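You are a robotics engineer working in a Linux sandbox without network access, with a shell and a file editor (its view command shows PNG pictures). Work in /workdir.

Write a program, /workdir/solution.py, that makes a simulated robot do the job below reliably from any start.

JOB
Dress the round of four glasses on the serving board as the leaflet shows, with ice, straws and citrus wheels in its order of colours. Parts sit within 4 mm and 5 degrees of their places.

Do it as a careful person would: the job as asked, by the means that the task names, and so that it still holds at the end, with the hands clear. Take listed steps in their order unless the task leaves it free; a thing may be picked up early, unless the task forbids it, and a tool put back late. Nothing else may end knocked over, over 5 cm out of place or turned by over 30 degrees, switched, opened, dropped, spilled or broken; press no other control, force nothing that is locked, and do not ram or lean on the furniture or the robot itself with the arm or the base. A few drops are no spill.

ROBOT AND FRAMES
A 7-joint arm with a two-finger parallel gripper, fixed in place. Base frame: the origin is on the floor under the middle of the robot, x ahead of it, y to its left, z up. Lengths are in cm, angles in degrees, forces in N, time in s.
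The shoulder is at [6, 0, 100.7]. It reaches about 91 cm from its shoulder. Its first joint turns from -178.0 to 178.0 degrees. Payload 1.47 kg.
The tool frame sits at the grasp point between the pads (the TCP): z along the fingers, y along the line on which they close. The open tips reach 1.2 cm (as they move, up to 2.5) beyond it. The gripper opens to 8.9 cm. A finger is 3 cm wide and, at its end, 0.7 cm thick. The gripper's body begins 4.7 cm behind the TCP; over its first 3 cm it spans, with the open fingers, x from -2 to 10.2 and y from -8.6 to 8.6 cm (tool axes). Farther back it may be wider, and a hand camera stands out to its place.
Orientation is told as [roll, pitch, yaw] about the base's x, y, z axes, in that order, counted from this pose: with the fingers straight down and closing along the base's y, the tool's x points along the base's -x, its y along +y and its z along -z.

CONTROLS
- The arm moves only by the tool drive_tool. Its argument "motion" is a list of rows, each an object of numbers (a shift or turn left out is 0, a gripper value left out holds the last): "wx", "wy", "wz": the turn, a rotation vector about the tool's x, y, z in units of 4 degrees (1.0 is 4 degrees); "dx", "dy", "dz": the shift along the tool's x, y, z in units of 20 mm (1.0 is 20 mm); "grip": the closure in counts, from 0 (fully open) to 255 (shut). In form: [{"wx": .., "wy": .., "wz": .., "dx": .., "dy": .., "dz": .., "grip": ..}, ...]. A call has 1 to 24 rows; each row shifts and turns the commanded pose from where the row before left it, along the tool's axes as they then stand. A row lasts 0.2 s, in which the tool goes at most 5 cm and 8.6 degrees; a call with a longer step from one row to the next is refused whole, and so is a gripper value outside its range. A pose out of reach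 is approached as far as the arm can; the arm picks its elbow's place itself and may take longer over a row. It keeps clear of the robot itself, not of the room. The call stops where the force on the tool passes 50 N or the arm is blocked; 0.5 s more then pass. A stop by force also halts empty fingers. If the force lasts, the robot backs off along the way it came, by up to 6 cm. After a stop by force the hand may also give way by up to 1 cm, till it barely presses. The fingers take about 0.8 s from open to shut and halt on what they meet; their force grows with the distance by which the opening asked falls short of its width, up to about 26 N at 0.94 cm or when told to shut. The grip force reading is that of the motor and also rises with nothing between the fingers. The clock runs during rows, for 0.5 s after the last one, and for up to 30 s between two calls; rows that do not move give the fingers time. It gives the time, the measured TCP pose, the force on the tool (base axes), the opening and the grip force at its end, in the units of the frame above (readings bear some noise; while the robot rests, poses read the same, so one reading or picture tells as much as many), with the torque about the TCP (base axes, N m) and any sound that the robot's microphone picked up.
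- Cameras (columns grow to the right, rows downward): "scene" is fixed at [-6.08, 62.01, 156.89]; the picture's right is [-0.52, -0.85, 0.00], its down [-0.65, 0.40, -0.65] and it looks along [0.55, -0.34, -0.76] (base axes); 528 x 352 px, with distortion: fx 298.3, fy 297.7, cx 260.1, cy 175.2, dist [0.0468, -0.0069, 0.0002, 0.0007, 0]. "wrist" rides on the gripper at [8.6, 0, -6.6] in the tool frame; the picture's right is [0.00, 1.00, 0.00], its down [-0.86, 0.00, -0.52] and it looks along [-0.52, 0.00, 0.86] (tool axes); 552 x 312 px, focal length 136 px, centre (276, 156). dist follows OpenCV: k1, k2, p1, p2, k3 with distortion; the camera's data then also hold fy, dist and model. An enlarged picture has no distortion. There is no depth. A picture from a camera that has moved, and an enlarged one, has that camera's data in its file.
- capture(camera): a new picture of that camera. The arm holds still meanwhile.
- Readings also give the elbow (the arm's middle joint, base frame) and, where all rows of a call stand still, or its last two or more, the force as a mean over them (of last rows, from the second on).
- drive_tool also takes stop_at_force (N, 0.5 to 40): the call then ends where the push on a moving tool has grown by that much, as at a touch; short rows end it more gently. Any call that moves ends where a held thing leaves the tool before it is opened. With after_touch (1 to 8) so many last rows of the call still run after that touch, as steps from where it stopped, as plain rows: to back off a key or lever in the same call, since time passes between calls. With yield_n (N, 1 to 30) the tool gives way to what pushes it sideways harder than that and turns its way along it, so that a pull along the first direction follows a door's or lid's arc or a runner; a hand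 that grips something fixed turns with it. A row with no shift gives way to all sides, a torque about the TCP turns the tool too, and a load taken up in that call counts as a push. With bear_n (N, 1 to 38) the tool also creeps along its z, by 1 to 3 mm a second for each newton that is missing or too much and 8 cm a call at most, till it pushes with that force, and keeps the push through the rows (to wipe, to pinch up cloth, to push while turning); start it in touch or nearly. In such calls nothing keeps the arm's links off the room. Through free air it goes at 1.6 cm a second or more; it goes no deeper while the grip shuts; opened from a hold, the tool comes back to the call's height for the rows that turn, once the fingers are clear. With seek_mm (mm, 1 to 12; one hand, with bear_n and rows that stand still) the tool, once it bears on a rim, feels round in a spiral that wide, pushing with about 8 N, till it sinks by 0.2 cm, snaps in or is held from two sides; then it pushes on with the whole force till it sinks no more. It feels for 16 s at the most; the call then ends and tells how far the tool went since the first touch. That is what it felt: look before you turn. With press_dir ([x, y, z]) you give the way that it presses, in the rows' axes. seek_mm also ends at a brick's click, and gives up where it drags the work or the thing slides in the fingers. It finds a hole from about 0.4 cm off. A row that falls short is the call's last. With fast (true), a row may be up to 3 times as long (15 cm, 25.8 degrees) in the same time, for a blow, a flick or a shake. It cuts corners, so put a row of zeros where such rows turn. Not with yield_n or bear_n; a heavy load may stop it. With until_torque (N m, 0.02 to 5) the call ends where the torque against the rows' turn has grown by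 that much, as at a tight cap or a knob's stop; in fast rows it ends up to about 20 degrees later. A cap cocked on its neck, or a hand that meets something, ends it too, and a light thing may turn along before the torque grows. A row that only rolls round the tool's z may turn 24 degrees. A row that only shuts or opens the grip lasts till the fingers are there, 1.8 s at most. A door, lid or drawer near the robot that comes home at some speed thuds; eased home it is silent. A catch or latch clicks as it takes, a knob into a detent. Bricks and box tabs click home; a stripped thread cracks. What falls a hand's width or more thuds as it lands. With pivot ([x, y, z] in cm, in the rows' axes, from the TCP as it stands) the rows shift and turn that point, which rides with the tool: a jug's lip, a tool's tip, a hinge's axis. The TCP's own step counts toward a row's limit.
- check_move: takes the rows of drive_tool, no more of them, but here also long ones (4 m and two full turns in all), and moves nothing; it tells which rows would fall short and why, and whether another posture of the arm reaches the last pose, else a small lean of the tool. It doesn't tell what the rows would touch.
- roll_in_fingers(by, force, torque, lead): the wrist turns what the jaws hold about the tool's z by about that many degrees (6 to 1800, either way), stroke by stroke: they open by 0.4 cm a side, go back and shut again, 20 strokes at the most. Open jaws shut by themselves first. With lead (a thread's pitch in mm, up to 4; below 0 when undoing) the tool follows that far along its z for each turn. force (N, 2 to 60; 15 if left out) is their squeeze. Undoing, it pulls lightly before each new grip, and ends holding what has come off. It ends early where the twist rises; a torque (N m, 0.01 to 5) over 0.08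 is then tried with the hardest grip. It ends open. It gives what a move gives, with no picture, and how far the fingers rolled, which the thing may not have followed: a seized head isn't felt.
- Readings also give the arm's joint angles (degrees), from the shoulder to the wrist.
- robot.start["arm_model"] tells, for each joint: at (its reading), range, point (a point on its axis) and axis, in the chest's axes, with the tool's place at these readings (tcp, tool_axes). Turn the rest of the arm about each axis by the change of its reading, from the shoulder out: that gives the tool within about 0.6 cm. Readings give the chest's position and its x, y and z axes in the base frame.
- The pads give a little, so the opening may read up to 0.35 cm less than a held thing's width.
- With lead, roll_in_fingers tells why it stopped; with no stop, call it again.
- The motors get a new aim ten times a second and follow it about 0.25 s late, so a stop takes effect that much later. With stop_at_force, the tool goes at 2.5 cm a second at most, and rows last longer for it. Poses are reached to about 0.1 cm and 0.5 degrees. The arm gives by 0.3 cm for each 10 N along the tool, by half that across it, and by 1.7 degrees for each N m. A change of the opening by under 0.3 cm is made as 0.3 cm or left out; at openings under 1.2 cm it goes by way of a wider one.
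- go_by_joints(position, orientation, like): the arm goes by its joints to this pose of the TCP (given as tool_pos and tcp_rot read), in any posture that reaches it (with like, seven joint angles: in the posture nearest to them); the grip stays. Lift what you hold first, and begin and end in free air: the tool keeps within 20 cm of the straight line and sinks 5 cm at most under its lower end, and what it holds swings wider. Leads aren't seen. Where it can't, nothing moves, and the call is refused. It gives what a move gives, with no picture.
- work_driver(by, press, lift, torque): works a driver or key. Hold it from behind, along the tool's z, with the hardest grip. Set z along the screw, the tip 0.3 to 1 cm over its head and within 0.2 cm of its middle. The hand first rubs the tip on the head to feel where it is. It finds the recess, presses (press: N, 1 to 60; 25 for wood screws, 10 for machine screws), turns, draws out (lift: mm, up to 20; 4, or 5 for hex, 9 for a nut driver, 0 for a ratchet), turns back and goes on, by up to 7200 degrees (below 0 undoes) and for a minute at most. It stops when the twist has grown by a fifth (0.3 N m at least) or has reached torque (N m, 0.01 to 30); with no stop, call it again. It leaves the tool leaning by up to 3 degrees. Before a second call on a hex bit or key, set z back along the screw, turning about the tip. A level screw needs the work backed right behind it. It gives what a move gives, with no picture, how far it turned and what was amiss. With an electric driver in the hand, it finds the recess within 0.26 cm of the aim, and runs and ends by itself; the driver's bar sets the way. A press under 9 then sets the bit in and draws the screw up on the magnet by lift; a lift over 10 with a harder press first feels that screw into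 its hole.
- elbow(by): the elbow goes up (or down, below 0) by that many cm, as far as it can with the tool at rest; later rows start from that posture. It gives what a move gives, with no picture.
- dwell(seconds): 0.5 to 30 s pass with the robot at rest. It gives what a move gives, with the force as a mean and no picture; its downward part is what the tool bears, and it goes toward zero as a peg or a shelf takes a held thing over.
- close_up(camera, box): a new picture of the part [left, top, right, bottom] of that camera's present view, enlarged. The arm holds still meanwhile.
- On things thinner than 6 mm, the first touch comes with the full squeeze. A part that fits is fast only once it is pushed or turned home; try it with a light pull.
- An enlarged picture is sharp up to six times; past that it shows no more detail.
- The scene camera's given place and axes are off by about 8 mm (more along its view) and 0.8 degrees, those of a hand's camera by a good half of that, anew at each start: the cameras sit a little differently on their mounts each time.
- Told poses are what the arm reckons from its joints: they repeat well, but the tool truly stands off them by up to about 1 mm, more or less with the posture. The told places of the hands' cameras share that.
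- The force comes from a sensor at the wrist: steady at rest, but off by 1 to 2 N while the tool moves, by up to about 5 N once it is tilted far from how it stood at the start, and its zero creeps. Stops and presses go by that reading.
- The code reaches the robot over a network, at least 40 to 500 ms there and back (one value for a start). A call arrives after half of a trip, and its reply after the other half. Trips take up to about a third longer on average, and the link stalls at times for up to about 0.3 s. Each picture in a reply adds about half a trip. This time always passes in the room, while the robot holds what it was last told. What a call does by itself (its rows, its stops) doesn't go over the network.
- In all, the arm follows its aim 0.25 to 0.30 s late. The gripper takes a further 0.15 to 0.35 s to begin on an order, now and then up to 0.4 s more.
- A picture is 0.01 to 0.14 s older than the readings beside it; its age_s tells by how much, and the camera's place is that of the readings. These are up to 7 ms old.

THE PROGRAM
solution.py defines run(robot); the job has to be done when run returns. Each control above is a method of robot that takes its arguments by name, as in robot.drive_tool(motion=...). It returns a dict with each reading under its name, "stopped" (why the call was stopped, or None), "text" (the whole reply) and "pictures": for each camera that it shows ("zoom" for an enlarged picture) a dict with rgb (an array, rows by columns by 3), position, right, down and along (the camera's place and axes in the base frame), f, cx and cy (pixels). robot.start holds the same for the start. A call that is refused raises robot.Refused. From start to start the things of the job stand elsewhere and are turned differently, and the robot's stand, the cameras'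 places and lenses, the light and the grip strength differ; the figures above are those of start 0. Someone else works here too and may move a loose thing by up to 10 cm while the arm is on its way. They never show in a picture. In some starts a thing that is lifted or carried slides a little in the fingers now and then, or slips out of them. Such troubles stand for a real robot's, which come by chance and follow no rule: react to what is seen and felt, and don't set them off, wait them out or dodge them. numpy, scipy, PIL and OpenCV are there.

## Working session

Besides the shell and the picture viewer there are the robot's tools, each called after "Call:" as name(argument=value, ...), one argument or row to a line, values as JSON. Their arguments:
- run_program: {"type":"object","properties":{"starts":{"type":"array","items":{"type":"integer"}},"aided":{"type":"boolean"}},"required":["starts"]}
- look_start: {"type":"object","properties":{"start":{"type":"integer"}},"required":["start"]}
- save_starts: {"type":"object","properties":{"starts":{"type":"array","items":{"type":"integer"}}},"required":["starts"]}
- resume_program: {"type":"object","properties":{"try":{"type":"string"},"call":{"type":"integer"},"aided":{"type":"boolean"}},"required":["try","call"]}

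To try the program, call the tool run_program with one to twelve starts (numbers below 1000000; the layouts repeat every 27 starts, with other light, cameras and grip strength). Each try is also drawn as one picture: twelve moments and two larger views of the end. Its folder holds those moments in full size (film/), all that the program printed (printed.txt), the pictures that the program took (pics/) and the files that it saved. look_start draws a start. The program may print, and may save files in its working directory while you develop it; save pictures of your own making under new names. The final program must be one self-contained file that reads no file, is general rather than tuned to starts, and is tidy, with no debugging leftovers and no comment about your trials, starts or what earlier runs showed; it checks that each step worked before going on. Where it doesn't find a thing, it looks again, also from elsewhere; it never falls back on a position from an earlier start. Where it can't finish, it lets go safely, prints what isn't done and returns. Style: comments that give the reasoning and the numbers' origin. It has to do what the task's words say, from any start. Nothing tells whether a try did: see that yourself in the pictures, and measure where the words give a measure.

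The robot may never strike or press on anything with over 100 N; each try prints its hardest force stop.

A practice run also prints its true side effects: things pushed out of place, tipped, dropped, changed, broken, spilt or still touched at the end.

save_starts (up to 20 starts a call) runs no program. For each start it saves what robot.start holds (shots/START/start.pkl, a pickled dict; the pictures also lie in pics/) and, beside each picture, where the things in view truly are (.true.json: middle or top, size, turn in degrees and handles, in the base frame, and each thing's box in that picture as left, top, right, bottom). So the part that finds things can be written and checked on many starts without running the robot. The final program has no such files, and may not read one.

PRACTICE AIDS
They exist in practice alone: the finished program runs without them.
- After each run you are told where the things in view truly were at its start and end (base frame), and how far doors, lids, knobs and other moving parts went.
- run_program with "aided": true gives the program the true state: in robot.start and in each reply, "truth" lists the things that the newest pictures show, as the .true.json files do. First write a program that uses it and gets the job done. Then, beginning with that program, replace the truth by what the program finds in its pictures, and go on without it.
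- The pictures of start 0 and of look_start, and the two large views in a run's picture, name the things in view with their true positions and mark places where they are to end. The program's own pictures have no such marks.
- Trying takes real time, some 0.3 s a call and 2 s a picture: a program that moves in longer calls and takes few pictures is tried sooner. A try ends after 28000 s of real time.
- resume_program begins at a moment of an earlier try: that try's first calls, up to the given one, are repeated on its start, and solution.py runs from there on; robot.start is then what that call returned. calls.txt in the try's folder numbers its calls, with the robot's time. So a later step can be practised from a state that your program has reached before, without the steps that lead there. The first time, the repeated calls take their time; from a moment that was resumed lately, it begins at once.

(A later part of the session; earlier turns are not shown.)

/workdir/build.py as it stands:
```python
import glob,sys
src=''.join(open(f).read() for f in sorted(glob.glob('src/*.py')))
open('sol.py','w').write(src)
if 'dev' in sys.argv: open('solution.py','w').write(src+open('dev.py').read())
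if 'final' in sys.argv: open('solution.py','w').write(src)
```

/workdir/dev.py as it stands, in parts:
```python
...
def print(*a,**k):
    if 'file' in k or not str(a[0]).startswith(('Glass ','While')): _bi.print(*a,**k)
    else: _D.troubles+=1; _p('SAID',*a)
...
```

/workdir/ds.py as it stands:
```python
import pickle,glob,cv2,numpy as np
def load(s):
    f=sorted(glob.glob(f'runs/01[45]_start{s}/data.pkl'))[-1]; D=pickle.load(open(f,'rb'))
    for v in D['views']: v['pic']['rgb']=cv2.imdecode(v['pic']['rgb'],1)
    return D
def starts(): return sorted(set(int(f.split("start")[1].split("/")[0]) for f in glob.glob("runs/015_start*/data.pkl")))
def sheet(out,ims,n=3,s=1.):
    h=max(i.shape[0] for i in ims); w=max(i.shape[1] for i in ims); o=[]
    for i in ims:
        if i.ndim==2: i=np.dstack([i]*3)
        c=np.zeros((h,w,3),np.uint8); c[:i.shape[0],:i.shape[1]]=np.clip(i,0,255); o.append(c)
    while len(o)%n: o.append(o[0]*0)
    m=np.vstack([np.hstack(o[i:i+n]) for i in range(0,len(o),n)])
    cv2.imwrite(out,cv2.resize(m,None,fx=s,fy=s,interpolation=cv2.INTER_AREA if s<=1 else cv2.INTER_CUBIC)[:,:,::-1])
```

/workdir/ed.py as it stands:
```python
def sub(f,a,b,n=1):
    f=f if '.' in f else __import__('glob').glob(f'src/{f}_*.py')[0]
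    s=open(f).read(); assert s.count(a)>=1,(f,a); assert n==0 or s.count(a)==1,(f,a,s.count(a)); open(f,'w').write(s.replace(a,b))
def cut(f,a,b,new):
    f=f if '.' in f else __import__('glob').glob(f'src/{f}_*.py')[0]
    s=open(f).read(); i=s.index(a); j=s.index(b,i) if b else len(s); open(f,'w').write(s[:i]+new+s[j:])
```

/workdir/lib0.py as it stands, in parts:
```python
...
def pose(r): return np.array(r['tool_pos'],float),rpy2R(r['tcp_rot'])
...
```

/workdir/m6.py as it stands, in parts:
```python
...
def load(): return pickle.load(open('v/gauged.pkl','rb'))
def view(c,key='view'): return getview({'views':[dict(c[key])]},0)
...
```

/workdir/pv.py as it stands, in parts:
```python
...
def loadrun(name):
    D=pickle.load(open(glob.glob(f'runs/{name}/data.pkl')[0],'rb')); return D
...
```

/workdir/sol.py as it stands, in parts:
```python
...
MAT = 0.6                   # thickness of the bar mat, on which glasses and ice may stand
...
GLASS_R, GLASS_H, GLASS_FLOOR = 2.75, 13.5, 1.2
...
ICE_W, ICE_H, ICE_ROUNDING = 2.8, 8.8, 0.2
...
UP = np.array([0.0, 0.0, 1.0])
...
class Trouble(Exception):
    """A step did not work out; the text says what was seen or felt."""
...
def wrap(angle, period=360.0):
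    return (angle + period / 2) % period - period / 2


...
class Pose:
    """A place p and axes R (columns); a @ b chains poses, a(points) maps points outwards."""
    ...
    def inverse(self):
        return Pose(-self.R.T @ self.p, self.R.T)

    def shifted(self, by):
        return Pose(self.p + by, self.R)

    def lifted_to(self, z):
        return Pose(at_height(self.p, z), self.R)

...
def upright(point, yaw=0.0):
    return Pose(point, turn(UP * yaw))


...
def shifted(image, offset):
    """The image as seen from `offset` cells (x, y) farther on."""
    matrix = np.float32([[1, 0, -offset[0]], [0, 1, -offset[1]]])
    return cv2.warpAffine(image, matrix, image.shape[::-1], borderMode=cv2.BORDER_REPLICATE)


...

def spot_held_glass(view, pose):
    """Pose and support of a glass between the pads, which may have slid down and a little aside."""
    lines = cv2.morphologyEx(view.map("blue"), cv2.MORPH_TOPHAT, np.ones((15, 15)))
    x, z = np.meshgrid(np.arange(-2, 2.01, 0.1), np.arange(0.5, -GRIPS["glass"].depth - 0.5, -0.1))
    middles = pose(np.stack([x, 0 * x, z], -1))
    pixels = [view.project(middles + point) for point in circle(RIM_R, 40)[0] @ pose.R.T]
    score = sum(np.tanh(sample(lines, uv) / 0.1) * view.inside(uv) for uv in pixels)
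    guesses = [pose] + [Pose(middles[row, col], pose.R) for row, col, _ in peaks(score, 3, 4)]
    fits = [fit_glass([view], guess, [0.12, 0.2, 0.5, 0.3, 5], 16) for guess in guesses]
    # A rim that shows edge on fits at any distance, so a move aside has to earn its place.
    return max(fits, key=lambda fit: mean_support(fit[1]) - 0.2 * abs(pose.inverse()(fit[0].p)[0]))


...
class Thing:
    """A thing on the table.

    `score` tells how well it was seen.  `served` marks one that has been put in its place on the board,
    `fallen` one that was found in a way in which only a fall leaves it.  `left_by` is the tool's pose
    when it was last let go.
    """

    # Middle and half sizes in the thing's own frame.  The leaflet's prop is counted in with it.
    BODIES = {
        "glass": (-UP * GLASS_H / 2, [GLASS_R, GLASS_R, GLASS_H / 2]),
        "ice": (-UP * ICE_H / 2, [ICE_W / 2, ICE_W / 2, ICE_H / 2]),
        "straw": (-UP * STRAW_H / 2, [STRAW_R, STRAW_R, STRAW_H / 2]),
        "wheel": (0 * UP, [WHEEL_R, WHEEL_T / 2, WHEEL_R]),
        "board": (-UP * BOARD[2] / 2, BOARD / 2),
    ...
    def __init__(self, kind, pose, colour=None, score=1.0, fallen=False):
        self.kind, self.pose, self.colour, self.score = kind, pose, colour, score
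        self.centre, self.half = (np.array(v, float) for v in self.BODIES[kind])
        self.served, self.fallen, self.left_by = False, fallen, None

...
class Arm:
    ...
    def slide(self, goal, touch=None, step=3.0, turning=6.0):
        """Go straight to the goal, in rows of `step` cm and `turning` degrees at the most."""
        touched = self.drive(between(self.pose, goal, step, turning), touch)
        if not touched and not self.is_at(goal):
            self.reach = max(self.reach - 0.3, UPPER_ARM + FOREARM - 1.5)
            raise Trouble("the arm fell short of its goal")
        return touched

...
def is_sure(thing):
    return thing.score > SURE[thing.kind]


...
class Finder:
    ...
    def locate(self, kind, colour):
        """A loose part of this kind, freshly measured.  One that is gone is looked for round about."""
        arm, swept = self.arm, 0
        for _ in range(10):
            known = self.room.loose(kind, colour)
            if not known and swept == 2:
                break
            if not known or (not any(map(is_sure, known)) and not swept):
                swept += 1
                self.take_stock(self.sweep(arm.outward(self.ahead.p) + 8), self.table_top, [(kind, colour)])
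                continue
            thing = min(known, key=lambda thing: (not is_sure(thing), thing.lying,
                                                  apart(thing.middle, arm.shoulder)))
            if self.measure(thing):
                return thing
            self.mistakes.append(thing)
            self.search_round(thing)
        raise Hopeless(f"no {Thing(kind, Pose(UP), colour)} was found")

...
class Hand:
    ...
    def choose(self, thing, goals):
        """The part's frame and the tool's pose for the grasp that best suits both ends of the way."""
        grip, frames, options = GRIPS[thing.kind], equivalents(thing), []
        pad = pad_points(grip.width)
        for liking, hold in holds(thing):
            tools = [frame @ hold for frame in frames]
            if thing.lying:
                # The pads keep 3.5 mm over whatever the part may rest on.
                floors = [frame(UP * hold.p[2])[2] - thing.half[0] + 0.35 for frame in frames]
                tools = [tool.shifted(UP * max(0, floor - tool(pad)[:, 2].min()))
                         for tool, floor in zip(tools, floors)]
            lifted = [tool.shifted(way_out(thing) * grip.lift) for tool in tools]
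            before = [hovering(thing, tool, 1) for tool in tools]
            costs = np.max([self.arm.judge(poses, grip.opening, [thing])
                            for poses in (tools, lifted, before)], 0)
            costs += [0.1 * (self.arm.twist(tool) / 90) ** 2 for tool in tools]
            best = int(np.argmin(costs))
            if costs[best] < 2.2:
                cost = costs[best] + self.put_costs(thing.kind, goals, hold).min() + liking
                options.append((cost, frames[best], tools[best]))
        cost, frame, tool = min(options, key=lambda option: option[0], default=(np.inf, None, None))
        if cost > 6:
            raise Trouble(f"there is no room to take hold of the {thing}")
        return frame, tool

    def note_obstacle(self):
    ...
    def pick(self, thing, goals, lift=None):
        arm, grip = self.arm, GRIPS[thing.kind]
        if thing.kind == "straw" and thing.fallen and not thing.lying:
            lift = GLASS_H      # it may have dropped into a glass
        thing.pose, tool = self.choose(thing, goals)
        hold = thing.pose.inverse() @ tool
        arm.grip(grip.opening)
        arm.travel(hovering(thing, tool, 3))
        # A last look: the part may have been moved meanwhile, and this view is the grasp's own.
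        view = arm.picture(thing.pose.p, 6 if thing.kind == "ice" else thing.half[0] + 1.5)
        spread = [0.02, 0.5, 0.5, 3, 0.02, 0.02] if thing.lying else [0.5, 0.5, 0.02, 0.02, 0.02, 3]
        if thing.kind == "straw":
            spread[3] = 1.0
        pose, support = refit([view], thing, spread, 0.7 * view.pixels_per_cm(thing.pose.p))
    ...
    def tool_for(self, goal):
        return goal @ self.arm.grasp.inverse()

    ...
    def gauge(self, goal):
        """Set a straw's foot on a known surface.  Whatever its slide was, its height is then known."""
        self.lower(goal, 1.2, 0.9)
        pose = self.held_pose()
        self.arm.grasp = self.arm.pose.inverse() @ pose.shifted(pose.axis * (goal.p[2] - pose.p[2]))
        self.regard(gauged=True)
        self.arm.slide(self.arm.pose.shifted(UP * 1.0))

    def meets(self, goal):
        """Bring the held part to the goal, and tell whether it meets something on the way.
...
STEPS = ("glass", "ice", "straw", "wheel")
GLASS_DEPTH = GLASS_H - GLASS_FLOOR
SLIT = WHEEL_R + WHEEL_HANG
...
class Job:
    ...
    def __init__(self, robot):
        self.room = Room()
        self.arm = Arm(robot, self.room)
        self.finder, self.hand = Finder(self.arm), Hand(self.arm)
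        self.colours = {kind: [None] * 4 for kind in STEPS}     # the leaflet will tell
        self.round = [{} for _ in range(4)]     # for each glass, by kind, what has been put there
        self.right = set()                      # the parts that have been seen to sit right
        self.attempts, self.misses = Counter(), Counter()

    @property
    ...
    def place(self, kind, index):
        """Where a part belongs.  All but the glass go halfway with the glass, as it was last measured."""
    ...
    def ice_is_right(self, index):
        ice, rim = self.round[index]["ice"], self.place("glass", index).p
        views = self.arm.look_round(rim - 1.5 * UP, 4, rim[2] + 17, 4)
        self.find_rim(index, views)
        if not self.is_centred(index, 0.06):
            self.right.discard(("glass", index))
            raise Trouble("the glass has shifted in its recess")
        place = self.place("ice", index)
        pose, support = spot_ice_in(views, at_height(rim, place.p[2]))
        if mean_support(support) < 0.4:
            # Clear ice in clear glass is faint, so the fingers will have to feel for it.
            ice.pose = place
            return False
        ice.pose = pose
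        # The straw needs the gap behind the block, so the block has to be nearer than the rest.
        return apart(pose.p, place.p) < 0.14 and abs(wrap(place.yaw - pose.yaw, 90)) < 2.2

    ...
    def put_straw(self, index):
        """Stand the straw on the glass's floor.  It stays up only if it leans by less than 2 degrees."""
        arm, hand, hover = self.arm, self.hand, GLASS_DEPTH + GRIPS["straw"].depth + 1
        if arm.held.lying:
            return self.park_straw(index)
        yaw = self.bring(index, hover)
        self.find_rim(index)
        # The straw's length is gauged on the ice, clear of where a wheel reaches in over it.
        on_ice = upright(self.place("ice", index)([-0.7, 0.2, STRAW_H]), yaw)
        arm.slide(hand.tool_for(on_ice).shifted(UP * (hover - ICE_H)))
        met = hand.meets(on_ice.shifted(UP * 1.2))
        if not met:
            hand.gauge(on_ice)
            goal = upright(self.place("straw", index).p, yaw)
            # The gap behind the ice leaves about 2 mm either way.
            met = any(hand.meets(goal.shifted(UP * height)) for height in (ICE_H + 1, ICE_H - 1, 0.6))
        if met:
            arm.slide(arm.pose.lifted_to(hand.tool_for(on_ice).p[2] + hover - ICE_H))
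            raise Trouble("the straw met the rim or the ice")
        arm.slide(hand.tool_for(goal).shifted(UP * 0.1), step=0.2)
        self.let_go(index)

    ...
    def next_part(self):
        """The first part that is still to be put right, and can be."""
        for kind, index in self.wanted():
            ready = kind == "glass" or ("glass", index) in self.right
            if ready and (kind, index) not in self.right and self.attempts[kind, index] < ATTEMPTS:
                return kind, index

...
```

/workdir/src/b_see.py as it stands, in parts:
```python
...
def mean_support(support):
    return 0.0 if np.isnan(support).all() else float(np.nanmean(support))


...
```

```bash
cd /workdir && grep -E "leads|==|SAID|STOP|choose|!" runs/037_start1010/log.txt | cut -c1-170 | awk '/== ice 3/{f=1} f||/leads/' | head -90
```

```text
[44 p19 56s]   leads ('glass', None) 0.45 0.43 0.40 0.27 | 0.16 0.15 0.15
[44 p19 56s]   leads ('ice', None) 0.88 0.80 0.76 0.74 | 0.39 0.38 0.37
[44 p19 56s]   leads ('straw', 'green') 0.91 | 
[44 p19 56s]   leads ('straw', 'yellow') 0.87 | 
[44 p19 56s]   leads ('straw', 'orange') 0.87 | 
[44 p19 56s]   leads ('straw', 'blue') 0.90 | 
[44 p19 56s]   leads ('wheel', 'green') 0.76 | 
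[44 p19 56s]   leads ('wheel', 'yellow') 0.88 | 
[44 p19 56s]   leads ('wheel', 'orange') 0.93 | 
[300 p85 472s] == ice 3
[304 p87 476s]  choose ice polar 72 61 77 35 -20 cost 0.40
[310 p88 486s] SAID Glass 4: the fingers met something on their way to the ice.
[312 p88 490s] == ice 3
[317 p90 497s]  choose ice polar 66 53 77 42 30 cost 0.84
[322 p91 505s] SAID Glass 4: the fingers met something on their way to the ice.
[324 p91 510s] == ice 3
[329 p93 515s] TROUBLE in choose there is no room to take hold of the ice
[329 p93 515s] SAID Glass 4: there is no room to take hold of the ice.
[331 p93 520s] == ice 3
[335 p95 523s] TROUBLE in choose there is no room to take hold of the ice
[335 p95 523s] SAID Glass 4: there is no room to take hold of the ice.
[337 p95 529s] == ice 3
[341 p97 532s] TROUBLE in choose there is no room to take hold of the ice
[341 p97 532s] SAID Glass 4: there is no room to take hold of the ice.
[343 p97 537s] == ice 3
[347 p99 540s] TROUBLE in choose there is no room to take hold of the ice
[347 p99 540s] SAID Glass 4: there is no room to take hold of the ice.
[348 p99 544s] == ice 3
[352 p101 548s] TROUBLE in choose there is no room to take hold of the ice
[352 p101 548s] SAID Glass 4: there is no room to take hold of the ice.
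[353 p101 551s] == ice 3
[357 p103 554s] TROUBLE in choose there is no room to take hold of the ice
[357 p103 554s] SAID Glass 4: there is no room to take hold of the ice.
[358 p103 558s] == ice 3
[362 p105 562s] TROUBLE in choose there is no room to take hold of the ice
[362 p105 562s] SAID Glass 4: there is no room to take hold of the ice.
[363 p105 566s] == ice 3
[367 p107 570s] TROUBLE in choose there is no room to take hold of the ice
[367 p107 570s] SAID Glass 4: there is no room to take hold of the ice.
[368 p107 574s] == ice 3
[372 p109 578s] TROUBLE in choose there is no room to take hold of the ice
[372 p109 578s] SAID Glass 4: there is no room to take hold of the ice.
[373 p109 582s] == ice 3
[377 p111 586s] TROUBLE in choose there is no room to take hold of the ice
[377 p111 586s] SAID Glass 4: there is no room to take hold of the ice.
[378 p111 590s] == ice 3
[382 p113 594s] TROUBLE in choose there is no room to take hold of the ice
[382 p113 594s] SAID Glass 4: there is no room to take hold of the ice.
[383 p113 598s] == ice 3
[387 p115 602s] TROUBLE in choose there is no room to take hold of the ice
[387 p115 602s] SAID Glass 4: there is no room to take hold of the ice.
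[388 p115 606s] == straw 0
[392 p117 610s]  choose green straw polar 18 62 94 -0 15 cost 0.00
[421 p123 656s] == straw 1
[425 p125 661s]  choose orange straw polar 12 51 94 1 15 cost 0.00
[458 p131 712s] == straw 2
[463 p133 717s]  choose blue straw polar 20 68 94 -4 15 cost 0.00
[496 p139 767s]  choose blue straw polar 45 60 95 -3 12 cost 0.00
[507 p140 786s] == straw 2
[528 p145 816s]  choose blue straw polar 46 60 95 -6 15 cost 0.00
[539 p146 836s] == straw 2
[559 p151 866s] == straw 3
[563 p153 869s]  choose yellow straw polar 15 57 94 6 15 cost 0.00
[590 p157 916s] SAID Glass 4: the straw met the rim or the ice.
[591 p157 919s] == straw 3
[605 p160 942s] SAID Glass 4: the straw met the rim or the ice.
[606 p160 945s] == straw 3
[620 p163 968s] SAID Glass 4: the straw met the rim or the ice.
[621 p163 972s] == straw 3
[631 p165 986s]  ! search_round
[637 p168 992s]   leads ('straw', 'yellow') 0.36 | 
[666 p179 1024s]   leads ('straw', 'yellow') 0.58 | 
[672 p182 1036s]  ! search_round
[678 p185 1041s]   leads ('straw', 'yellow')  | 
[703 p197 1069s]   leads ('straw', 'yellow')  | 
[703 p197 1069s] SAID Glass 4: no yellow straw was found.
[705 p197 1076s] == wheel 0
[709 p199 1080s]  choose green wheel polar 25 64 82 -73 20 cost 0.00
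[733 p204 1117s] == wheel 1
[737 p206 1121s]  choose orange wheel polar 21 50 82 -68 25 cost 0.00
[760 p211 1158s] == wheel 3
[764 p213 1163s]  choose yellow wheel polar 23 57 82 -71 25 cost 0.00
[801 p226 1214s] == straw 0
[806 p228 1219s]  choose green straw polar 63 64 95 -3 15 cost 0.00
[815 p229 1236s] == straw 0
```

```bash
cd /workdir && sed -n '/^\[300 p85/,/^\[331 p93/p' runs/037_start1010/log.txt | cut -c1-200; python pv.py 037_start1010 86 87 88 89 90 91; python - <<'E'
from pv import *
D=loadrun('037_start1010')
for l in D['log'][303:323]: print(l['n'],l['name'],np.round(l.get('tool_pos',0),2),l.get('tcp_rot'),l.get('contact_force'),l.get('ft_torque'),l.get('grip_width'),(l.get('stopped') or '')[:60])
E
```

```text
[300 p85 472s]    fit glass find_rim [85, 86] sup 1.00 0.97 mv 0.00 0.02 0.01 rot 0.0 0.0 0.0 err -0.02 -0.01 -0.06 tilt 0.0/0
[300 p85 472s]    fit ice ice_is_right [85, 86] sup 0.68 0.78 mv -0.05 -0.01 0.01 rot 0.0 0.0 -2.0 err 0.06 -0.04 -0.09 tilt 0.0/0 yaw 1.0
[300 p85 472s]  RIGHT ice 2 -0.08 -0.01 0.01 yaw 0.7 tilt 0.0
[300 p85 472s] == ice 3
[304 p87 476s]    fit ice measure [87, 88] sup 0.74 0.74 mv 0.19 -0.01 0.11 rot 0.0 0.0 0.0 err 0.05 -0.01 -0.17 tilt 90.0/90 yaw 30.7
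[304 p87 476s]  choose ice polar 72 61 77 35 -20 cost 0.40
[308 p88 482s]    fit ice pick [89] sup 0.99 mv -0.01 0.01 -0.39 rot 0.1 0.0 -0.0 err -0.35 -0.05 -0.20 tilt 90.0/90 yaw 35.1
[310 p88 486s] TROUBLE in pick the fingers met something on their way to the ice
[310 p88 486s] SAID Glass 4: the fingers met something on their way to the ice.
[312 p88 490s] == ice 3
[315 p89 494s] LIKE 61 -3 0 128 4 39 -11 got 68 -4 -7 128 3 39 -11
[317 p90 497s]    fit ice measure [90, 91] sup 0.99 0.91 mv -0.22 0.03 0.30 rot 0.1 -0.0 0.0 err -0.03 -0.04 0.02 tilt 90.0/90 yaw -1.3
[317 p90 497s]  choose ice polar 66 53 77 42 30 cost 0.84
[320 p91 502s]    fit ice pick [92] sup 0.76 mv -0.00 0.01 -0.05 rot -0.2 0.0 -0.0 err 0.02 -0.03 0.01 tilt 90.0/90 yaw -6.9
[322 p91 505s] TROUBLE in pick the fingers met something on their way to the ice
[322 p91 505s] SAID Glass 4: the fingers met something on their way to the ice.
[324 p91 510s] == ice 3
[327 p92 514s] LIKE 77 -0 0 124 -4 39 10 got 66 0 11 124 -4 40 10
[329 p93 515s]    fit ice measure [93, 94] sup 0.94 0.63 mv -0.25 -0.04 -0.03 rot 0.3 0.0 -0.0 err 0.06 -0.01 -0.24 tilt 90.0/90 yaw 3.3
[329 p93 515s] TROUBLE in choose there is no room to take hold of the ice
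[329 p93 515s] SAID Glass 4: there is no room to take hold of the ice.
[331 p93 520s] == ice 3
304 close_up 0 None None None None 
305 drive_tool [17.18 46.31 95.96] [0.2, 16.9, -110.7] [0.1, -0.2, -0.4] [0.04, 0.01, 0.0] 4.79 
306 go_by_joints [23.56 55.25 93.02] [-0.2, -19.9, -72.2] [-0.1, -0.1, -0.1] [0.02, -0.01, 0.03] 4.79 
307 drive_tool [24.57 58.15 83.01] [0.3, -20.1, -72.9] [-0.3, -0.5, 0.1] [0.07, -0.03, 0.04] 4.79 
308 close_up 0 None None None None 
309 drive_tool [24.56 57.74 81.11] [-0.3, -20.0, -72.2] [-0.4, -0.3, 0.7] [0.09, -0.04, 0.06] 4.79 
310 drive_tool [24.64 57.75 77.25] [-0.2, -20.0, -72.8] [-0.3, -0.5, 0.4] [0.08, -0.02, 0.05] 4.79 stopped in row 11: the force on the tool changed by as much 
311 drive_tool [24.63 57.75 77.25] [-0.2, -20.0, -72.8] [-0.4, -0.4, 0.2] [0.07, -0.04, 0.05] 5.61 
312 drive_tool [24.62 57.74 83.23] [-0.2, -20.0, -72.8] [-0.3, -1.1, -0.2] [0.14, -0.02, 0.05] 5.61 
313 drive_tool [23.62 54.77 93.1 ] [-0.2, -20.0, -72.7] [-0.2, -0.8, -0.8] [0.06, -0.02, 0.03] 5.61 
314 go_by_joints [18.22 43.14 96.05] [0.0, 17.0, -110.8] [-0.1, -0.2, -0.4] [0.05, -0.01, 0.0] 5.61 
315 close_up 0 None None None None 
316 go_by_joints [30.07 44.42 96.04] [0.0, 17.0, -110.8] [-0.2, -0.1, -0.2] [0.02, -0.02, -0.01] 5.61 
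317 close_up 0 None None None None 
318 drive_tool [30.23 44.42 95.92] [0.0, 16.9, -110.8] [0.1, -0.3, -0.5] [0.07, 0.01, 0.01] 4.79 
319 go_by_joints [27.6  47.96 83.31] [-0.2, 30.3, -72.8] [0.1, -0.2, -0.4] [0.07, 0.04, -0.01] 4.79 
320 close_up 0 None None None None 
321 drive_tool [27.68 48.01 81.29] [0.2, 29.9, -72.6] [0.5, 0.1, -0.3] [0.01, 0.09, 0.02] 4.79 
322 drive_tool [27.67 47.91 78.94] [0.2, 29.9, -72.6] [0.2, -0.6, 0.2] [0.06, 0.05, 0.0] 4.85 stopped in row 9: the force on the tool changed by as much a
323 drive_tool [27.57 48.   78.97] [0.2, 29.9, -72.6] [0.6, -0.5, 0.3] [0.1, 0.05, -0.01] 5.61 
```

View /workdir/v/a.png

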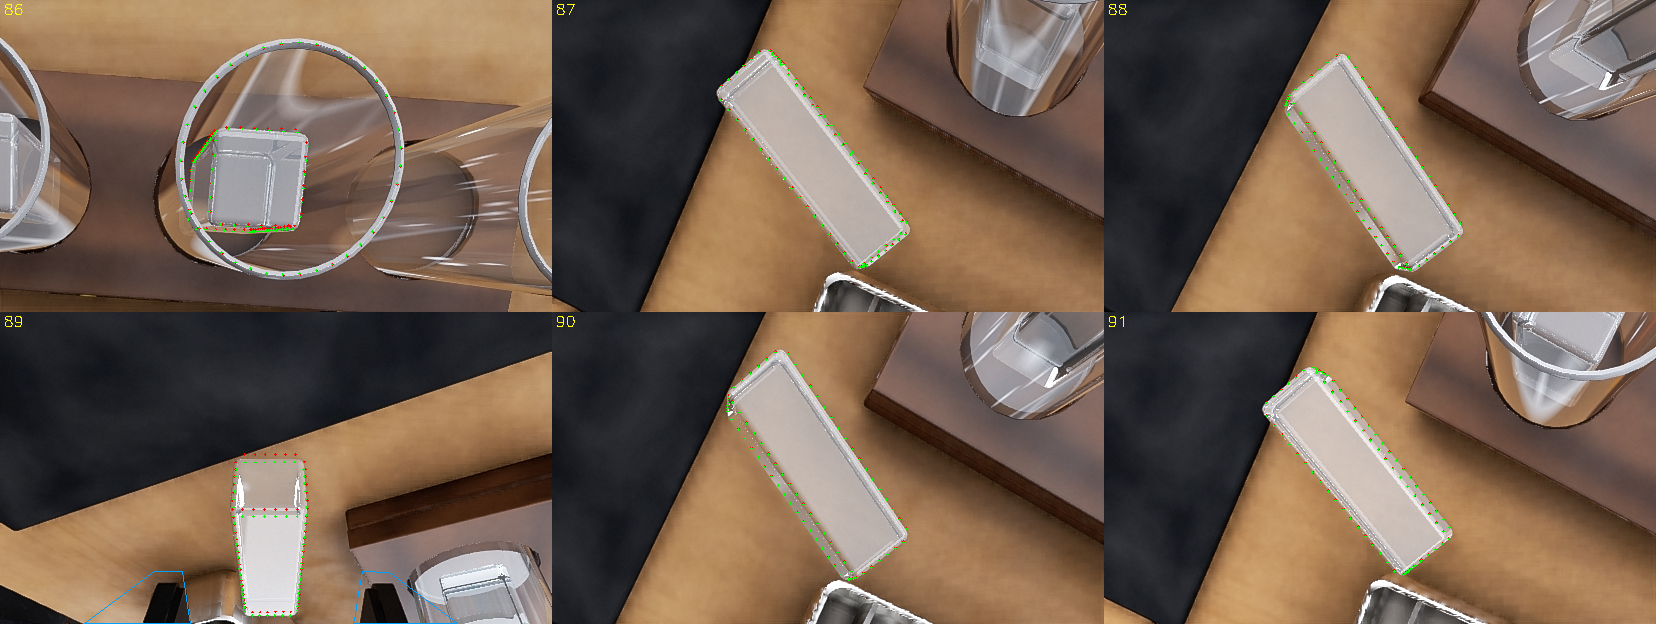

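```bash
cd /workdir && sed -n '/== glass 0/,/== glass 1/p' runs/037_start1007/log.txt | cut -c1-190 | grep -v "lower rest" | head -60; grep "lower rest" runs/037_start1007/log.txt | head -15 | cut -c1-80
```

```text
[58 p20 76s] == glass 0
[62 p22 82s]    fit glass measure [22, 23] sup 1.00 0.94 mv 0.11 0.02 -0.03 rot -0.1 -7.4 -0.0 err -0.02 0.03 0.02 tilt 7.4/8
[62 p22 82s]  choose glass polar 40 29 85 3 -20 cost 0.06
[65 p23 84s]    fit glass pick [24] sup 0.90 mv 0.04 -0.03 0.01 rot 0.0 0.0 -0.0 err 0.02 -0.00 0.03 tilt 7.4/8
[70 p24 93s]    fit glass regard [25] sup 0.45 mv -0.03 -0.52 0.11 rot -0.2 -0.4 -0.0 err 0.06 -0.55 0.24 tilt 7.8/7
[70 p24 93s]  picked w 5.44 F 24.4
[71 p24 95s] LIKE -11 2 0 99 24 87 70 got 4 2 -15 99 25 88 70
[73 p24 99s]  carried polar 1 47 93 -86 -26
[74 p25 99s]    fit glass regard [26] sup 0.91 mv -0.95 0.24 -0.25 rot 0.3 1.3 -0.0 err -1.03 -0.25 -0.07 tilt 1.4/1
[75 p26 99s]    fit board board_stands [27] sup 0.71 mv 0.04 0.06 0.00 rot 0.0 0.0 -0.0 err 0.03 0.08 -0.06 tilt 0.0/0 yaw -0.2
[114 p26 144s] TROUBLE in serve the glass would not go into its recess
[114 p26 144s] SAID Glass 1: the glass would not go into its recess.
[115 p26 146s] == glass 0
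[116 p26 148s]  carried polar 1 47 93 -85 -28
[117 p27 148s]    fit glass regard [28] sup 0.62 mv -1.60 0.00 -0.31 rot 0.4 -1.8 0.0 err -1.02 -0.44 -0.26 tilt 1.7/3
[118 p28 148s]    fit board board_stands [29] sup 0.77 mv 0.04 0.04 -0.00 rot 0.0 0.0 -0.0 err 0.03 0.06 -0.06 tilt 0.0/0 yaw -0.2
[157 p28 194s] TROUBLE in serve the glass would not go into its recess
[157 p28 194s] SAID Glass 1: the glass would not go into its recess.
[158 p28 197s] == glass 0
[159 p28 198s]  carried polar 1 47 94 -86 -30
[160 p29 198s]    fit glass regard [30] sup 0.69 mv -1.90 -0.00 0.25 rot -0.1 -2.8 -0.0 err -1.10 -0.47 0.01 tilt 3.0/4
[161 p30 198s]    fit board board_stands [31] sup 0.79 mv 0.04 0.04 -0.00 rot 0.0 0.0 -0.0 err 0.02 0.06 -0.06 tilt 0.0/0 yaw -0.2
[200 p30 244s] TROUBLE in serve the glass would not go into its recess
[200 p30 244s] SAID Glass 1: the glass would not go into its recess.
[201 p30 247s] == glass 0
[212 p32 265s]    fit glass measure [32, 33] sup 0.98 0.97 mv 0.18 -0.89 -0.74 rot 6.0 5.3 0.0 err -0.02 0.00 0.02 tilt 0.7/0
[212 p32 265s]  choose glass polar 38 29 85 7 -20 cost 0.07
[215 p33 268s]    fit glass pick [34] sup 0.98 mv 0.00 -0.02 0.01 rot 0.0 0.0 -0.0 err -0.01 -0.09 0.03 tilt 0.0/0
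[220 p34 277s]    fit glass regard [35] sup 0.47 mv 0.29 -0.23 0.14 rot -0.1 0.5 -0.0 err 0.24 -0.26 0.12 tilt 0.7/1
[220 p34 277s]  picked w 5.35 F 24.8
[221 p34 279s] LIKE -8 0 0 100 19 85 74 got 9 0 -17 100 19 84 74
[223 p34 282s]  carried polar 1 47 93 -86 -19
[224 p35 282s]    fit glass regard [36] sup 0.84 mv 0.01 0.06 -0.04 rot 0.1 -0.7 0.0 err 0.02 -0.07 0.05 tilt 1.1/1
[225 p36 282s]    fit board board_stands [37] sup 0.70 mv 0.03 0.04 0.00 rot 0.0 0.0 -0.1 err 0.02 0.06 -0.06 tilt 0.0/0 yaw -0.2
[234 p38 295s]    fit glass glass_is_right [38, 39] sup 1.00 1.00 mv -0.04 0.04 -0.08 rot -0.3 0.3 -0.0 err -0.03 0.01 0.04 tilt 0.7/0
[234 p38 295s]  RIGHT glass 0 -0.04 0.03 0.04 yaw -5.8 tilt 0.0
[234 p38 295s] == glass 1
[77 p26 102s]  lower rest 1.16 F -0.5 0.7 0.3
[80 p26 106s]  lower rest 1.15 F -0.6 0.6 0.3
[83 p26 110s]  lower rest 1.15 F -0.1 0.6 -0.1
[86 p26 113s]  lower rest 1.09 F -0.5 0.7 0.0
[89 p26 116s]  lower rest 1.08 F -0.6 0.4 -0.3
[92 p26 120s]  lower rest 1.19 F -0.4 0.4 -0.1
[95 p26 123s]  lower rest 1.16 F -0.5 0.4 -0.8
[98 p26 126s]  lower rest 1.13 F 0.2 0.5 0.0
[101 p26 130s]  lower rest 1.06 F -0.3 0.5 0.0
[104 p26 133s]  lower rest 1.06 F 0.0 0.7 -2.1
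[107 p26 136s]  lower rest 1.03 F -0.7 0.3 -0.1
[110 p26 139s]  lower rest 1.12 F -0.6 0.5 -0.3
[113 p26 143s]  lower rest 1.13 F -0.4 0.5 -0.2
[120 p28 151s]  lower rest 0.84 F -0.4 0.5 0.0
[123 p28 154s]  lower rest 0.88 F -0.4 0.6 -0.2
```

```bash
cd /workdir && grep -E "(RIGHT|WRONG) (ice|glass) 3|ice_is_right" runs/037_start1000/log.txt | tail -4 | cut -c1-190; sed -n '/== straw 3/,/== wheel 0/p' runs/037_start1000/log.txt | cut -c1-170 | grep -v -E "SAID|carried|meets False"; sed -n '/^\[61 /,/^\[110 /p' runs/037_start1005/log.txt | cut -c1-170 | head -40
```

```text
[310 p87 526s]    fit ice ice_is_right [87, 88] sup 0.75 0.67 mv 0.07 0.06 -0.00 rot -0.0 0.0 1.0 err 0.12 -0.07 0.01 tilt 0.0/0 yaw 0.0
[321 p89 545s]    fit ice ice_is_right [89, 90] sup 0.72 0.75 mv 0.08 0.02 0.01 rot -0.0 0.0 -0.1 err 0.13 -0.04 0.02 tilt 0.0/0 yaw -0.1
[347 p96 587s]    fit ice ice_is_right [96, 97] sup 0.78 0.58 mv 0.00 0.09 0.02 rot -0.0 0.0 1.0 err 0.05 -0.09 0.03 tilt 0.0/0 yaw -0.0
[347 p96 587s]  RIGHT ice 3 0.05 0.09 0.02 yaw 1.3 tilt 0.0
[454 p120 760s] == straw 3
[458 p122 765s]    fit straw measure [122, 123] sup 0.94 1.00 mv -0.06 0.05 0.10 rot 0.3 -0.9 -0.0 err -0.03 -0.08 0.16 tilt 0.0/0
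[458 p122 765s]  choose yellow straw polar -38 58 94 0 15 cost 0.00
[461 p123 771s]    fit straw pick [124] sup 1.00 mv 0.04 0.01 0.00 rot -0.0 -0.0 -0.0 err 0.02 -0.07 0.16 tilt 0.0/0
[467 p123 783s]  picked w 0.69 F 1.8
[471 p124 788s]    fit straw regard [125] sup 1.00 mv 0.00 -0.02 0.00 rot -0.1 -0.0 0.0 err -0.00 -0.14 0.17 tilt 0.1/0
[472 p125 788s]    fit glass find_rim [126] sup 0.96 mv -0.04 -0.01 -0.01 rot 0.0 -0.0 -0.0 err 0.08 -0.16 0.12 tilt 0.0/0
[477 p125 799s]  lower rest 0.07 F 0.0 0.1 0.5
[478 p126 799s]    fit straw regard [127] sup 1.00 mv 0.00 -0.01 -0.00 rot 0.1 0.2 -0.0 err 0.02 -0.17 0.01 tilt 0.6/0
[481 p126 804s]   meets True 0.1 0.2 0.0 sq 1.9
[482 p126 806s] TROUBLE in serve the straw met the rim or the ice
[483 p126 809s] == straw 3
[485 p127 811s]    fit straw regard [128] sup 1.00 mv 0.00 0.00 0.00 rot 0.2 0.0 -0.0 err 0.04 -0.14 -0.72 tilt 0.2/1
[486 p128 811s]    fit glass find_rim [129] sup 0.96 mv 0.01 -0.01 -0.01 rot 0.0 -0.0 -0.0 err 0.09 -0.18 0.11 tilt 0.0/0
[491 p128 823s]  lower rest -0.81 F 0.1 0.0 1.4
[492 p129 823s]    fit straw regard [130] sup 1.00 mv 0.00 0.00 -0.00 rot -0.2 -0.3 0.0 err 0.05 -0.17 0.01 tilt 0.6/1
[495 p129 828s]   meets True 0.3 0.1 1.8 sq 1.2
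[496 p129 829s] TROUBLE in serve the straw met the rim or the ice
[497 p129 832s] == straw 3
[499 p130 834s]    fit straw regard [131] sup 1.00 mv -0.18 0.02 -0.01 rot 0.1 -0.4 0.0 err -0.10 -0.13 -0.92 tilt 0.3/1
[500 p131 834s]    fit glass find_rim [132] sup 0.97 mv -0.01 0.05 -0.01 rot 0.0 -0.0 -0.0 err 0.08 -0.13 0.11 tilt 0.0/0
[505 p131 846s]  lower rest -0.78 F 0.5 0.2 0.2
[506 p132 846s]    fit straw regard [133] sup 1.00 mv 0.00 -0.02 0.00 rot -0.2 -0.3 0.0 err -0.12 -0.15 -0.19 tilt 1.4/1
[509 p132 851s]   meets True 0.2 0.2 0.1 sq 1.4
[510 p132 853s] TROUBLE in serve the straw met the rim or the ice
[511 p132 856s] == straw 3
[522 p134 877s]    fit straw measure [134, 135] sup 0.69 0.98 mv -0.13 0.08 -0.10 rot 0.5 -0.5 -0.0 err 0.06 -0.01 -0.02 tilt 0.6/0
[522 p134 877s]  choose yellow straw polar -38 58 94 6 15 cost 0.00
[525 p135 882s]    fit straw pick [136] sup 1.00 mv -0.07 0.03 0.00 rot -0.4 -0.0 0.0 err -0.01 -0.07 -0.02 tilt 0.5/0
[531 p135 895s]  picked w 0.69 F 2.3
[535 p136 900s]    fit straw regard [137] sup 1.00 mv 0.00 -0.04 0.00 rot 0.0 -0.4 0.0 err -0.07 -0.09 -0.07 tilt 0.4/0
[536 p137 900s]    fit glass find_rim [138] sup 0.95 mv -0.02 -0.04 -0.00 rot 0.0 -0.0 -0.0 err 0.06 -0.17 0.10 tilt 0.0/0
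[541 p137 912s]  lower rest -0.27 F 0.1 -0.2 0.2
[542 p138 912s]    fit straw regard [139] sup 1.00 mv -0.00 0.02 0.00 rot 0.2 0.4 -0.0 err -0.03 -0.09 -0.19 tilt 0.9/1
[551 p139 928s] LIKE -1 -3 0 121 7 38 -14 got 6 -3 -7 121 6 38 -14
[553 p140 931s]    fit glass find_rim [140, 141] sup 1.00 0.91 mv 0.04 0.04 0.01 rot -0.0 0.0 -0.0 err 0.10 -0.14 0.11 tilt 0.0/0
[553 p140 931s]    fit straw straw_is_right [140, 141] sup 0.69 0.98 mv -0.03 0.06 0.16 rot 0.0 0.3 0.0 err -0.02 -0.16 0.17 tilt 0.3/0
[553 p140 931s]  RIGHT straw 3 -0.07 0.03 0.01 yaw -4.6 tilt 0.3
[553 p140 931s] == wheel 0
```

```bash
cd /workdir && python pv.py 037_start1007 25 26 28 35 36 >/dev/null; cat > t35.py <<'E'
# held-glass regards: error before/after against the camera's height over the rim plane
from pv import *
import sys
rows=[]
for r in sorted(glob.glob('runs/03[1-9]*/data.pkl')):
    D=pickle.load(open(r,'rb')); seen={}
    for c in D['cases']:
        if c['kind']=='glass' and c['ctx']=='regard': seen.setdefault(c['views'][0],[]).append(c)
    for v,cs in seen.items():
        d=D['views'][v]; P=Pose(*cs[0]['pose']); T=Pose(*d['tool'])
        best=max(cs,key=lambda c:mean_support(c['sup'])-0.2*abs(P.inverse()(c['out'][0])[0])); O=Pose(*best['out'])
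        mid=lambda p:p([0,0,-GLASS_H/2])
        t=min([t for t in d['truth'] if 'glass' in t['name']],key=lambda t:np.linalg.norm(t['centre']-mid(P)),default=None)
        if t is None: continue
        cam=P.inverse()(np.array(d['pic']['position']))
        rows.append(dict(run=r.split('/')[1],v=v,cam=cam,e0=(mid(P)-t['centre'])@P.R,e1=(mid(O)-t['centre'])@P.R,sup=mean_support(best['sup']),sup0=mean_support(cs[0]['sup']),view={k:x for k,x in d.items() if k!='V'},pose=cs[0]['pose'],true=t))
pickle.dump(rows,open('v/heldglass.pkl','wb'))
for lo,hi in (-1,0),(0,1),(1,2),(2,3),(3,5),(5,20):
    s=[x for x in rows if lo<=x['cam'][2]<hi]
    if s: print(lo,hi,len(s),'before',np.sqrt(np.mean([x['e0']**2 for x in s],0)).round(2),'after',np.sqrt(np.mean([x['e1']**2 for x in s],0)).round(2))
for x in rows:
    if np.linalg.norm(x['e1'][:2])>.35: print(x['run'],x['v'],x['cam'].round(1),x['e0'].round(2),x['e1'].round(2),'%.2f %.2f'%(x['sup0'],x['sup']))
E
python t35.py
```

```text
-1 0 6 before [0.26 0.36 0.21] after [0.37 0.33 0.17]
0 1 21 before [0.51 0.05 1.95] after [0.54 0.15 1.85]
1 2 3 before [1.08 0.66 4.52] after [0.71 0.77 4.52]
5 20 368 before [0.1  0.08 0.35] after [0.1  0.09 0.09]
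031_start8 26 [9.2 0.  0. ] [ 2.02  0.1  -0.01] [ 2.07  0.08 -0.08] 0.45 0.45
031_start8 28 [11.1  0.   0. ] [ 0.32  0.05 -0.03] [ 0.39 -0.07 -0.03] 0.71 0.71
032_start0 58 [11.  -0.1 -6.6] [0.21 0.11 0.14] [ 0.35 -0.09 -0.02] 0.32 0.32
032_start0 62 [10.9  0.2 -6.4] [ 0.31 -0.15 -0.14] [ 0.4  -0.05 -0.05] 0.27 0.27
032_start0 63 [10.9  0.2 -6.5] [ 0.31 -0.16 -0.09] [ 0.38 -0.04 -0.06] 0.28 0.28
032_start0 69 [11.   0.  -6.7] [ 0.13 -0.    0.07] [ 0.38  0.   -0.05] 0.26 0.26
032_start18 35 [11.2 -0.   0.1] [0.05 0.01 0.19] [0.41 0.05 0.17] 0.28 0.28
032_start2 25 [11.1  0.   0.1] [0.42 0.02 3.64] [0.56 0.06 0.06] 0.24 0.64
032_start2 61 [11.6 -0.1 -4.7] [ 0.11  0.03 -0.  ] [ 0.47  0.03 -4.77] 0.15 0.42
032_start2 65 [11.  -0.   0.2] [ 0.62  0.05 -4.71] [ 0.61  0.06 -4.92] 0.16 0.16
032_start2 66 [11.  -0.   0.3] [ 0.6   0.03 -4.7 ] [ 0.58  0.05 -4.86] 0.19 0.19
032_start2 67 [11.  -0.   0.2] [ 0.55  0.04 -4.67] [ 0.51  0.06 -4.84] 0.22 0.22
032_start2 78 [11.4 -0.  -4.6] [0.22 0.03 0.03] [ 0.45 -0.59 -4.78] 0.12 0.41
032_start2 82 [10.4  0.7  1.4] [ 1.09 -0.69 -4.55] [ 0.64 -0.76 -4.51] 0.10 0.10
032_start2 83 [10.4  0.7  1.2] [ 1.11 -0.64 -4.49] [ 0.92 -0.75 -4.53] 0.11 0.11
032_start2 84 [10.4  0.6  1.3] [ 1.03 -0.65 -4.51] [ 0.49 -0.8  -4.52] 0.10 0.10
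034_start16 25 [4.8 0.  7.4] [-0.13  0.03 -0.05] [-0.47 -0.08 -0.22] 0.68 0.73
034_start19 29 [4.6 0.  7.5] [-0.13 -0.03 -0.03] [ 0.42 -0.26  0.28] 0.75 0.81
035_start19 25 [ 4.7 -0.   7.5] [-0.16 -0.06 -0.05] [ 0.31 -0.21  0.22] 0.76 0.80
036_start124 25 [4.7 0.  7.4] [-0.11 -0.02 -0.08] [ 0.45 -0.04  0.12] 0.54 0.67
036_start36 58 [5.5 0.1 6.6] [-0.14 -0.06  0.02] [-0.39  0.02 -0.19] 0.77 0.86
037_start1007 25 [11.1  0.1  0.1] [ 0.04 -0.03  0.07] [ 0.07 -0.57  0.19] 0.45 0.45
037_start1007 26 [11.2  0.5 -0.1] [ 0.07 -0.53  0.18] [ 0.38 -0.5   0.14] 0.78 0.78
037_start1007 28 [11.2  0.6 -0.6] [ 0.37 -0.49  0.04] [ 0.57 -0.43 -0.24] 0.48 0.48
037_start1007 30 [11.2  0.5 -0.6] [ 0.47 -0.45 -0.24] [ 0.41 -0.4  -0.13] 0.45 0.45
```

View /workdir/v/a.png

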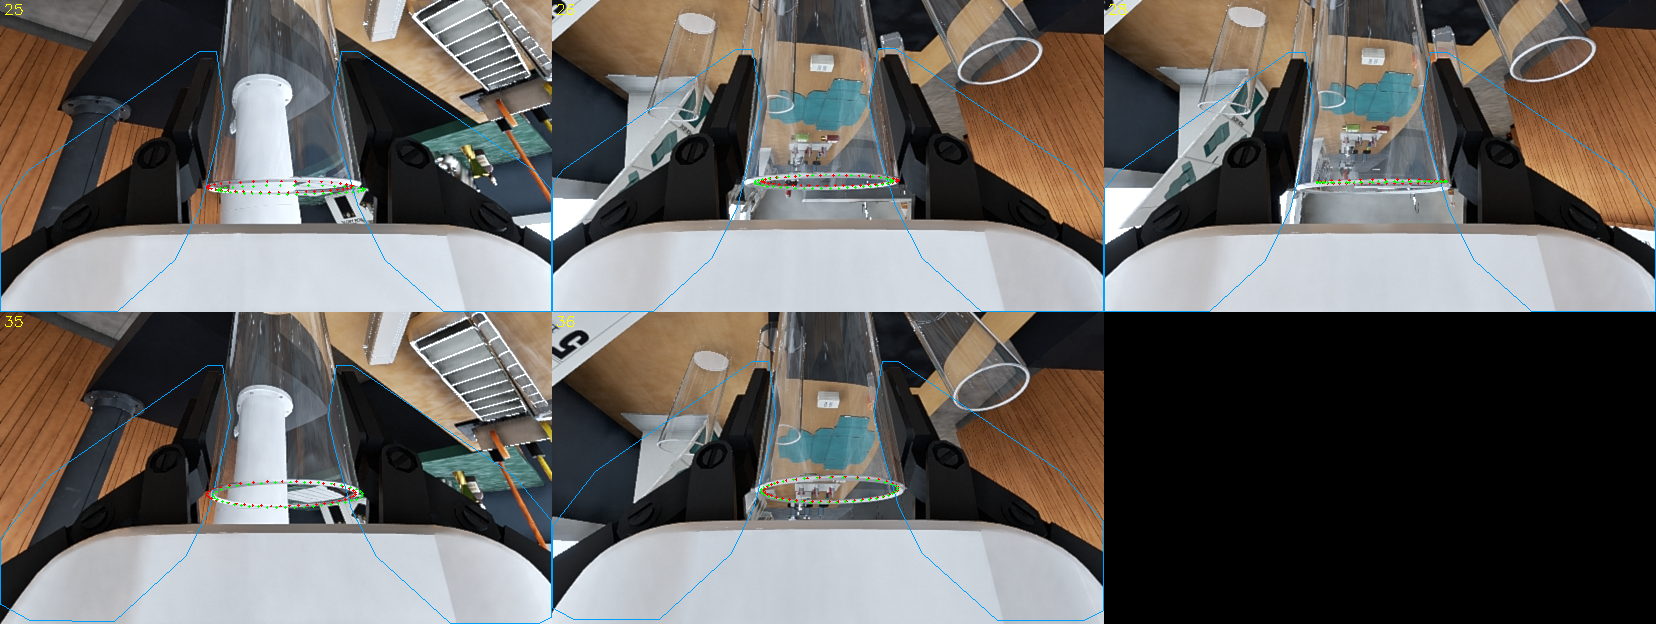

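```bash
cd /workdir && cp -r src src_v37 && python - <<'E'
from ed import *
# held glass: only what the picture can tell
cut('c','def spot_held_glass','    lines = cv2','''def spot_held_glass(view, pose):
    """Pose and support of a glass between the pads, which may have slid down and a little aside."""
''')
sub('c','''    # A rim that shows edge on fits at any distance, so a move aside has to earn its place.
    return max(fits, key=lambda fit: mean_support(fit[1]) - 0.2 * abs(pose.inverse()(fit[0].p)[0]))''',
'''    # The rim's distance shows the least clearly, so a move that way has to earn its place.
    found, support = max(fits, key=lambda fit: mean_support(fit[1]) - 0.2 * abs(pose.inverse()(fit[0].p)[0]))
    # It doesn't show at all in a rim that is seen edge on; and the pads allow no move along y.
    from_above = pose.inverse()(view.camera.p)[2] > 3
    return Pose(pose(pose.inverse()(found.p) * [from_above, 0, 1]), found.R), support''')
sub('i','''                # The pads keep 3.5 mm over whatever the part may rest on.
                floors = [frame(UP * hold.p[2])[2] - thing.half[0] + 0.35 for frame in frames]
''','''                # The pads keep 4 mm over what the part rests on; beside a thick one, over the mat's edge too.
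                clearance = 0.4 + MAT * (thing.kind != "straw")
                floors = [frame(UP * hold.p[2])[2] - thing.half[0] + clearance for frame in frames]
''')
sub('i','''        if cost > 6:
            raise Trouble''','''        if cost > 6:
            # What was only felt may have been low enough, or been met by chance: it gets another try.
            self.room.things = [other for other in self.room.things if other.kind != "bump"]
            raise Trouble''')
sub('i','''        thing.pose, tool = self.choose(thing, goals)
''','''        thing.tries += 1
        thing.pose, tool = self.choose(thing, goals)
''')
sub('f','''when it was last let go.
''','''when it was last let go, and `tries` counts how often the hand has gone for it.
''')
sub('f','self.served, self.fallen, self.left_by = False, fallen, None','self.served, self.fallen, self.left_by, self.tries = False, fallen, None, 0')
sub('h','''key=lambda thing: (not is_sure(thing), thing.lying,
''','''key=lambda thing: (not is_sure(thing), thing.tries, thing.lying,
''')
sub('j','''            ready = kind == "glass" or ("glass", index) in self.right
''','''            ready = all((base, index) in self.right for base in NEEDS[kind])
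''')
sub('j','''GLASS_DEPTH = ''','''NEEDS = {"glass": (), "ice": ("glass",), "straw": ("glass", "ice"), "wheel": ("glass",)}
GLASS_DEPTH = ''')
sub('j','''        self.attempts, self.misses = Counter(), Counter()
''','''        self.gap_shift = np.zeros(4)            # how much farther back than drawn each straw's gap is
        self.attempts, self.misses = Counter(), Counter()
''')
sub('j','''        ice.pose = pose
        # The straw needs''','''        ice.pose, self.gap_shift[index] = pose, place.inverse()(pose.p)[1] / 2
        # The straw needs''')
cut('j','''        met = hand.meets(on_ice.shifted(UP * 1.2))''','''        arm.slide(hand.tool_for(goal).shifted(UP * 0.1)''','''        goal = upright(self.place("straw", index)([0, self.gap_shift[index], 0]), yaw)
        met = hand.meets(on_ice.shifted(UP * 1.2))
        if not met:
            hand.gauge(on_ice)
            met = hand.meets(goal.shifted(UP * (ICE_H + 1)))
        # The gap behind the ice leaves about 2 mm either way.  After landing on the ice, aim farther back.
        if not met and any(hand.meets(goal.shifted(UP * height)) for height in (ICE_H - 1, 0.6)):
            met, self.gap_shift[index] = True, wrap(self.gap_shift[index] + 0.08, 0.44)
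        if met:
            arm.slide(arm.pose.lifted_to(hand.tool_for(on_ice).p[2] + hover - ICE_H))
            raise Trouble("the straw met the rim or the ice")
''')
E
python build.py; sed -n '/def put_straw/,/def park_straw/p' sol.py; awk 'length>110' sol.py; cat off.py
```

```text
    def put_straw(self, index):
        """Stand the straw on the glass's floor.  It stays up only if it leans by less than 2 degrees."""
        arm, hand, hover = self.arm, self.hand, GLASS_DEPTH + GRIPS["straw"].depth + 1
        if arm.held.lying:
            return self.park_straw(index)
        yaw = self.bring(index, hover)
        self.find_rim(index)
        # The straw's length is gauged on the ice, clear of where a wheel reaches in over it.
        on_ice = upright(self.place("ice", index)([-0.7, 0.2, STRAW_H]), yaw)
        arm.slide(hand.tool_for(on_ice).shifted(UP * (hover - ICE_H)))
        goal = upright(self.place("straw", index)([0, self.gap_shift[index], 0]), yaw)
        met = hand.meets(on_ice.shifted(UP * 1.2))
        if not met:
            hand.gauge(on_ice)
            met = hand.meets(goal.shifted(UP * (ICE_H + 1)))
        # The gap behind the ice leaves about 2 mm either way.  After landing on the ice, aim farther back.
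        if not met and any(hand.meets(goal.shifted(UP * height)) for height in (ICE_H - 1, 0.6)):
            met, self.gap_shift[index] = True, wrap(self.gap_shift[index] + 0.08, 0.44)
        if met:
            arm.slide(arm.pose.lifted_to(hand.tool_for(on_ice).p[2] + hover - ICE_H))
            raise Trouble("the straw met the rim or the ice")
        arm.slide(hand.tool_for(goal).shifted(UP * 0.1), step=0.2)
        self.let_go(index)

    def park_straw(self, index):
from pv import *
class Fake:
    class Refused(Exception): pass
def offjob(D,n=None):
    r=Fake(); r.start=dict(D['start']); p=dict(D['views'][0]['pic']); p['rgb']=cv2.imdecode(p['png'],1); r.start['pictures']={'wrist':p}
    return Job(r)
```

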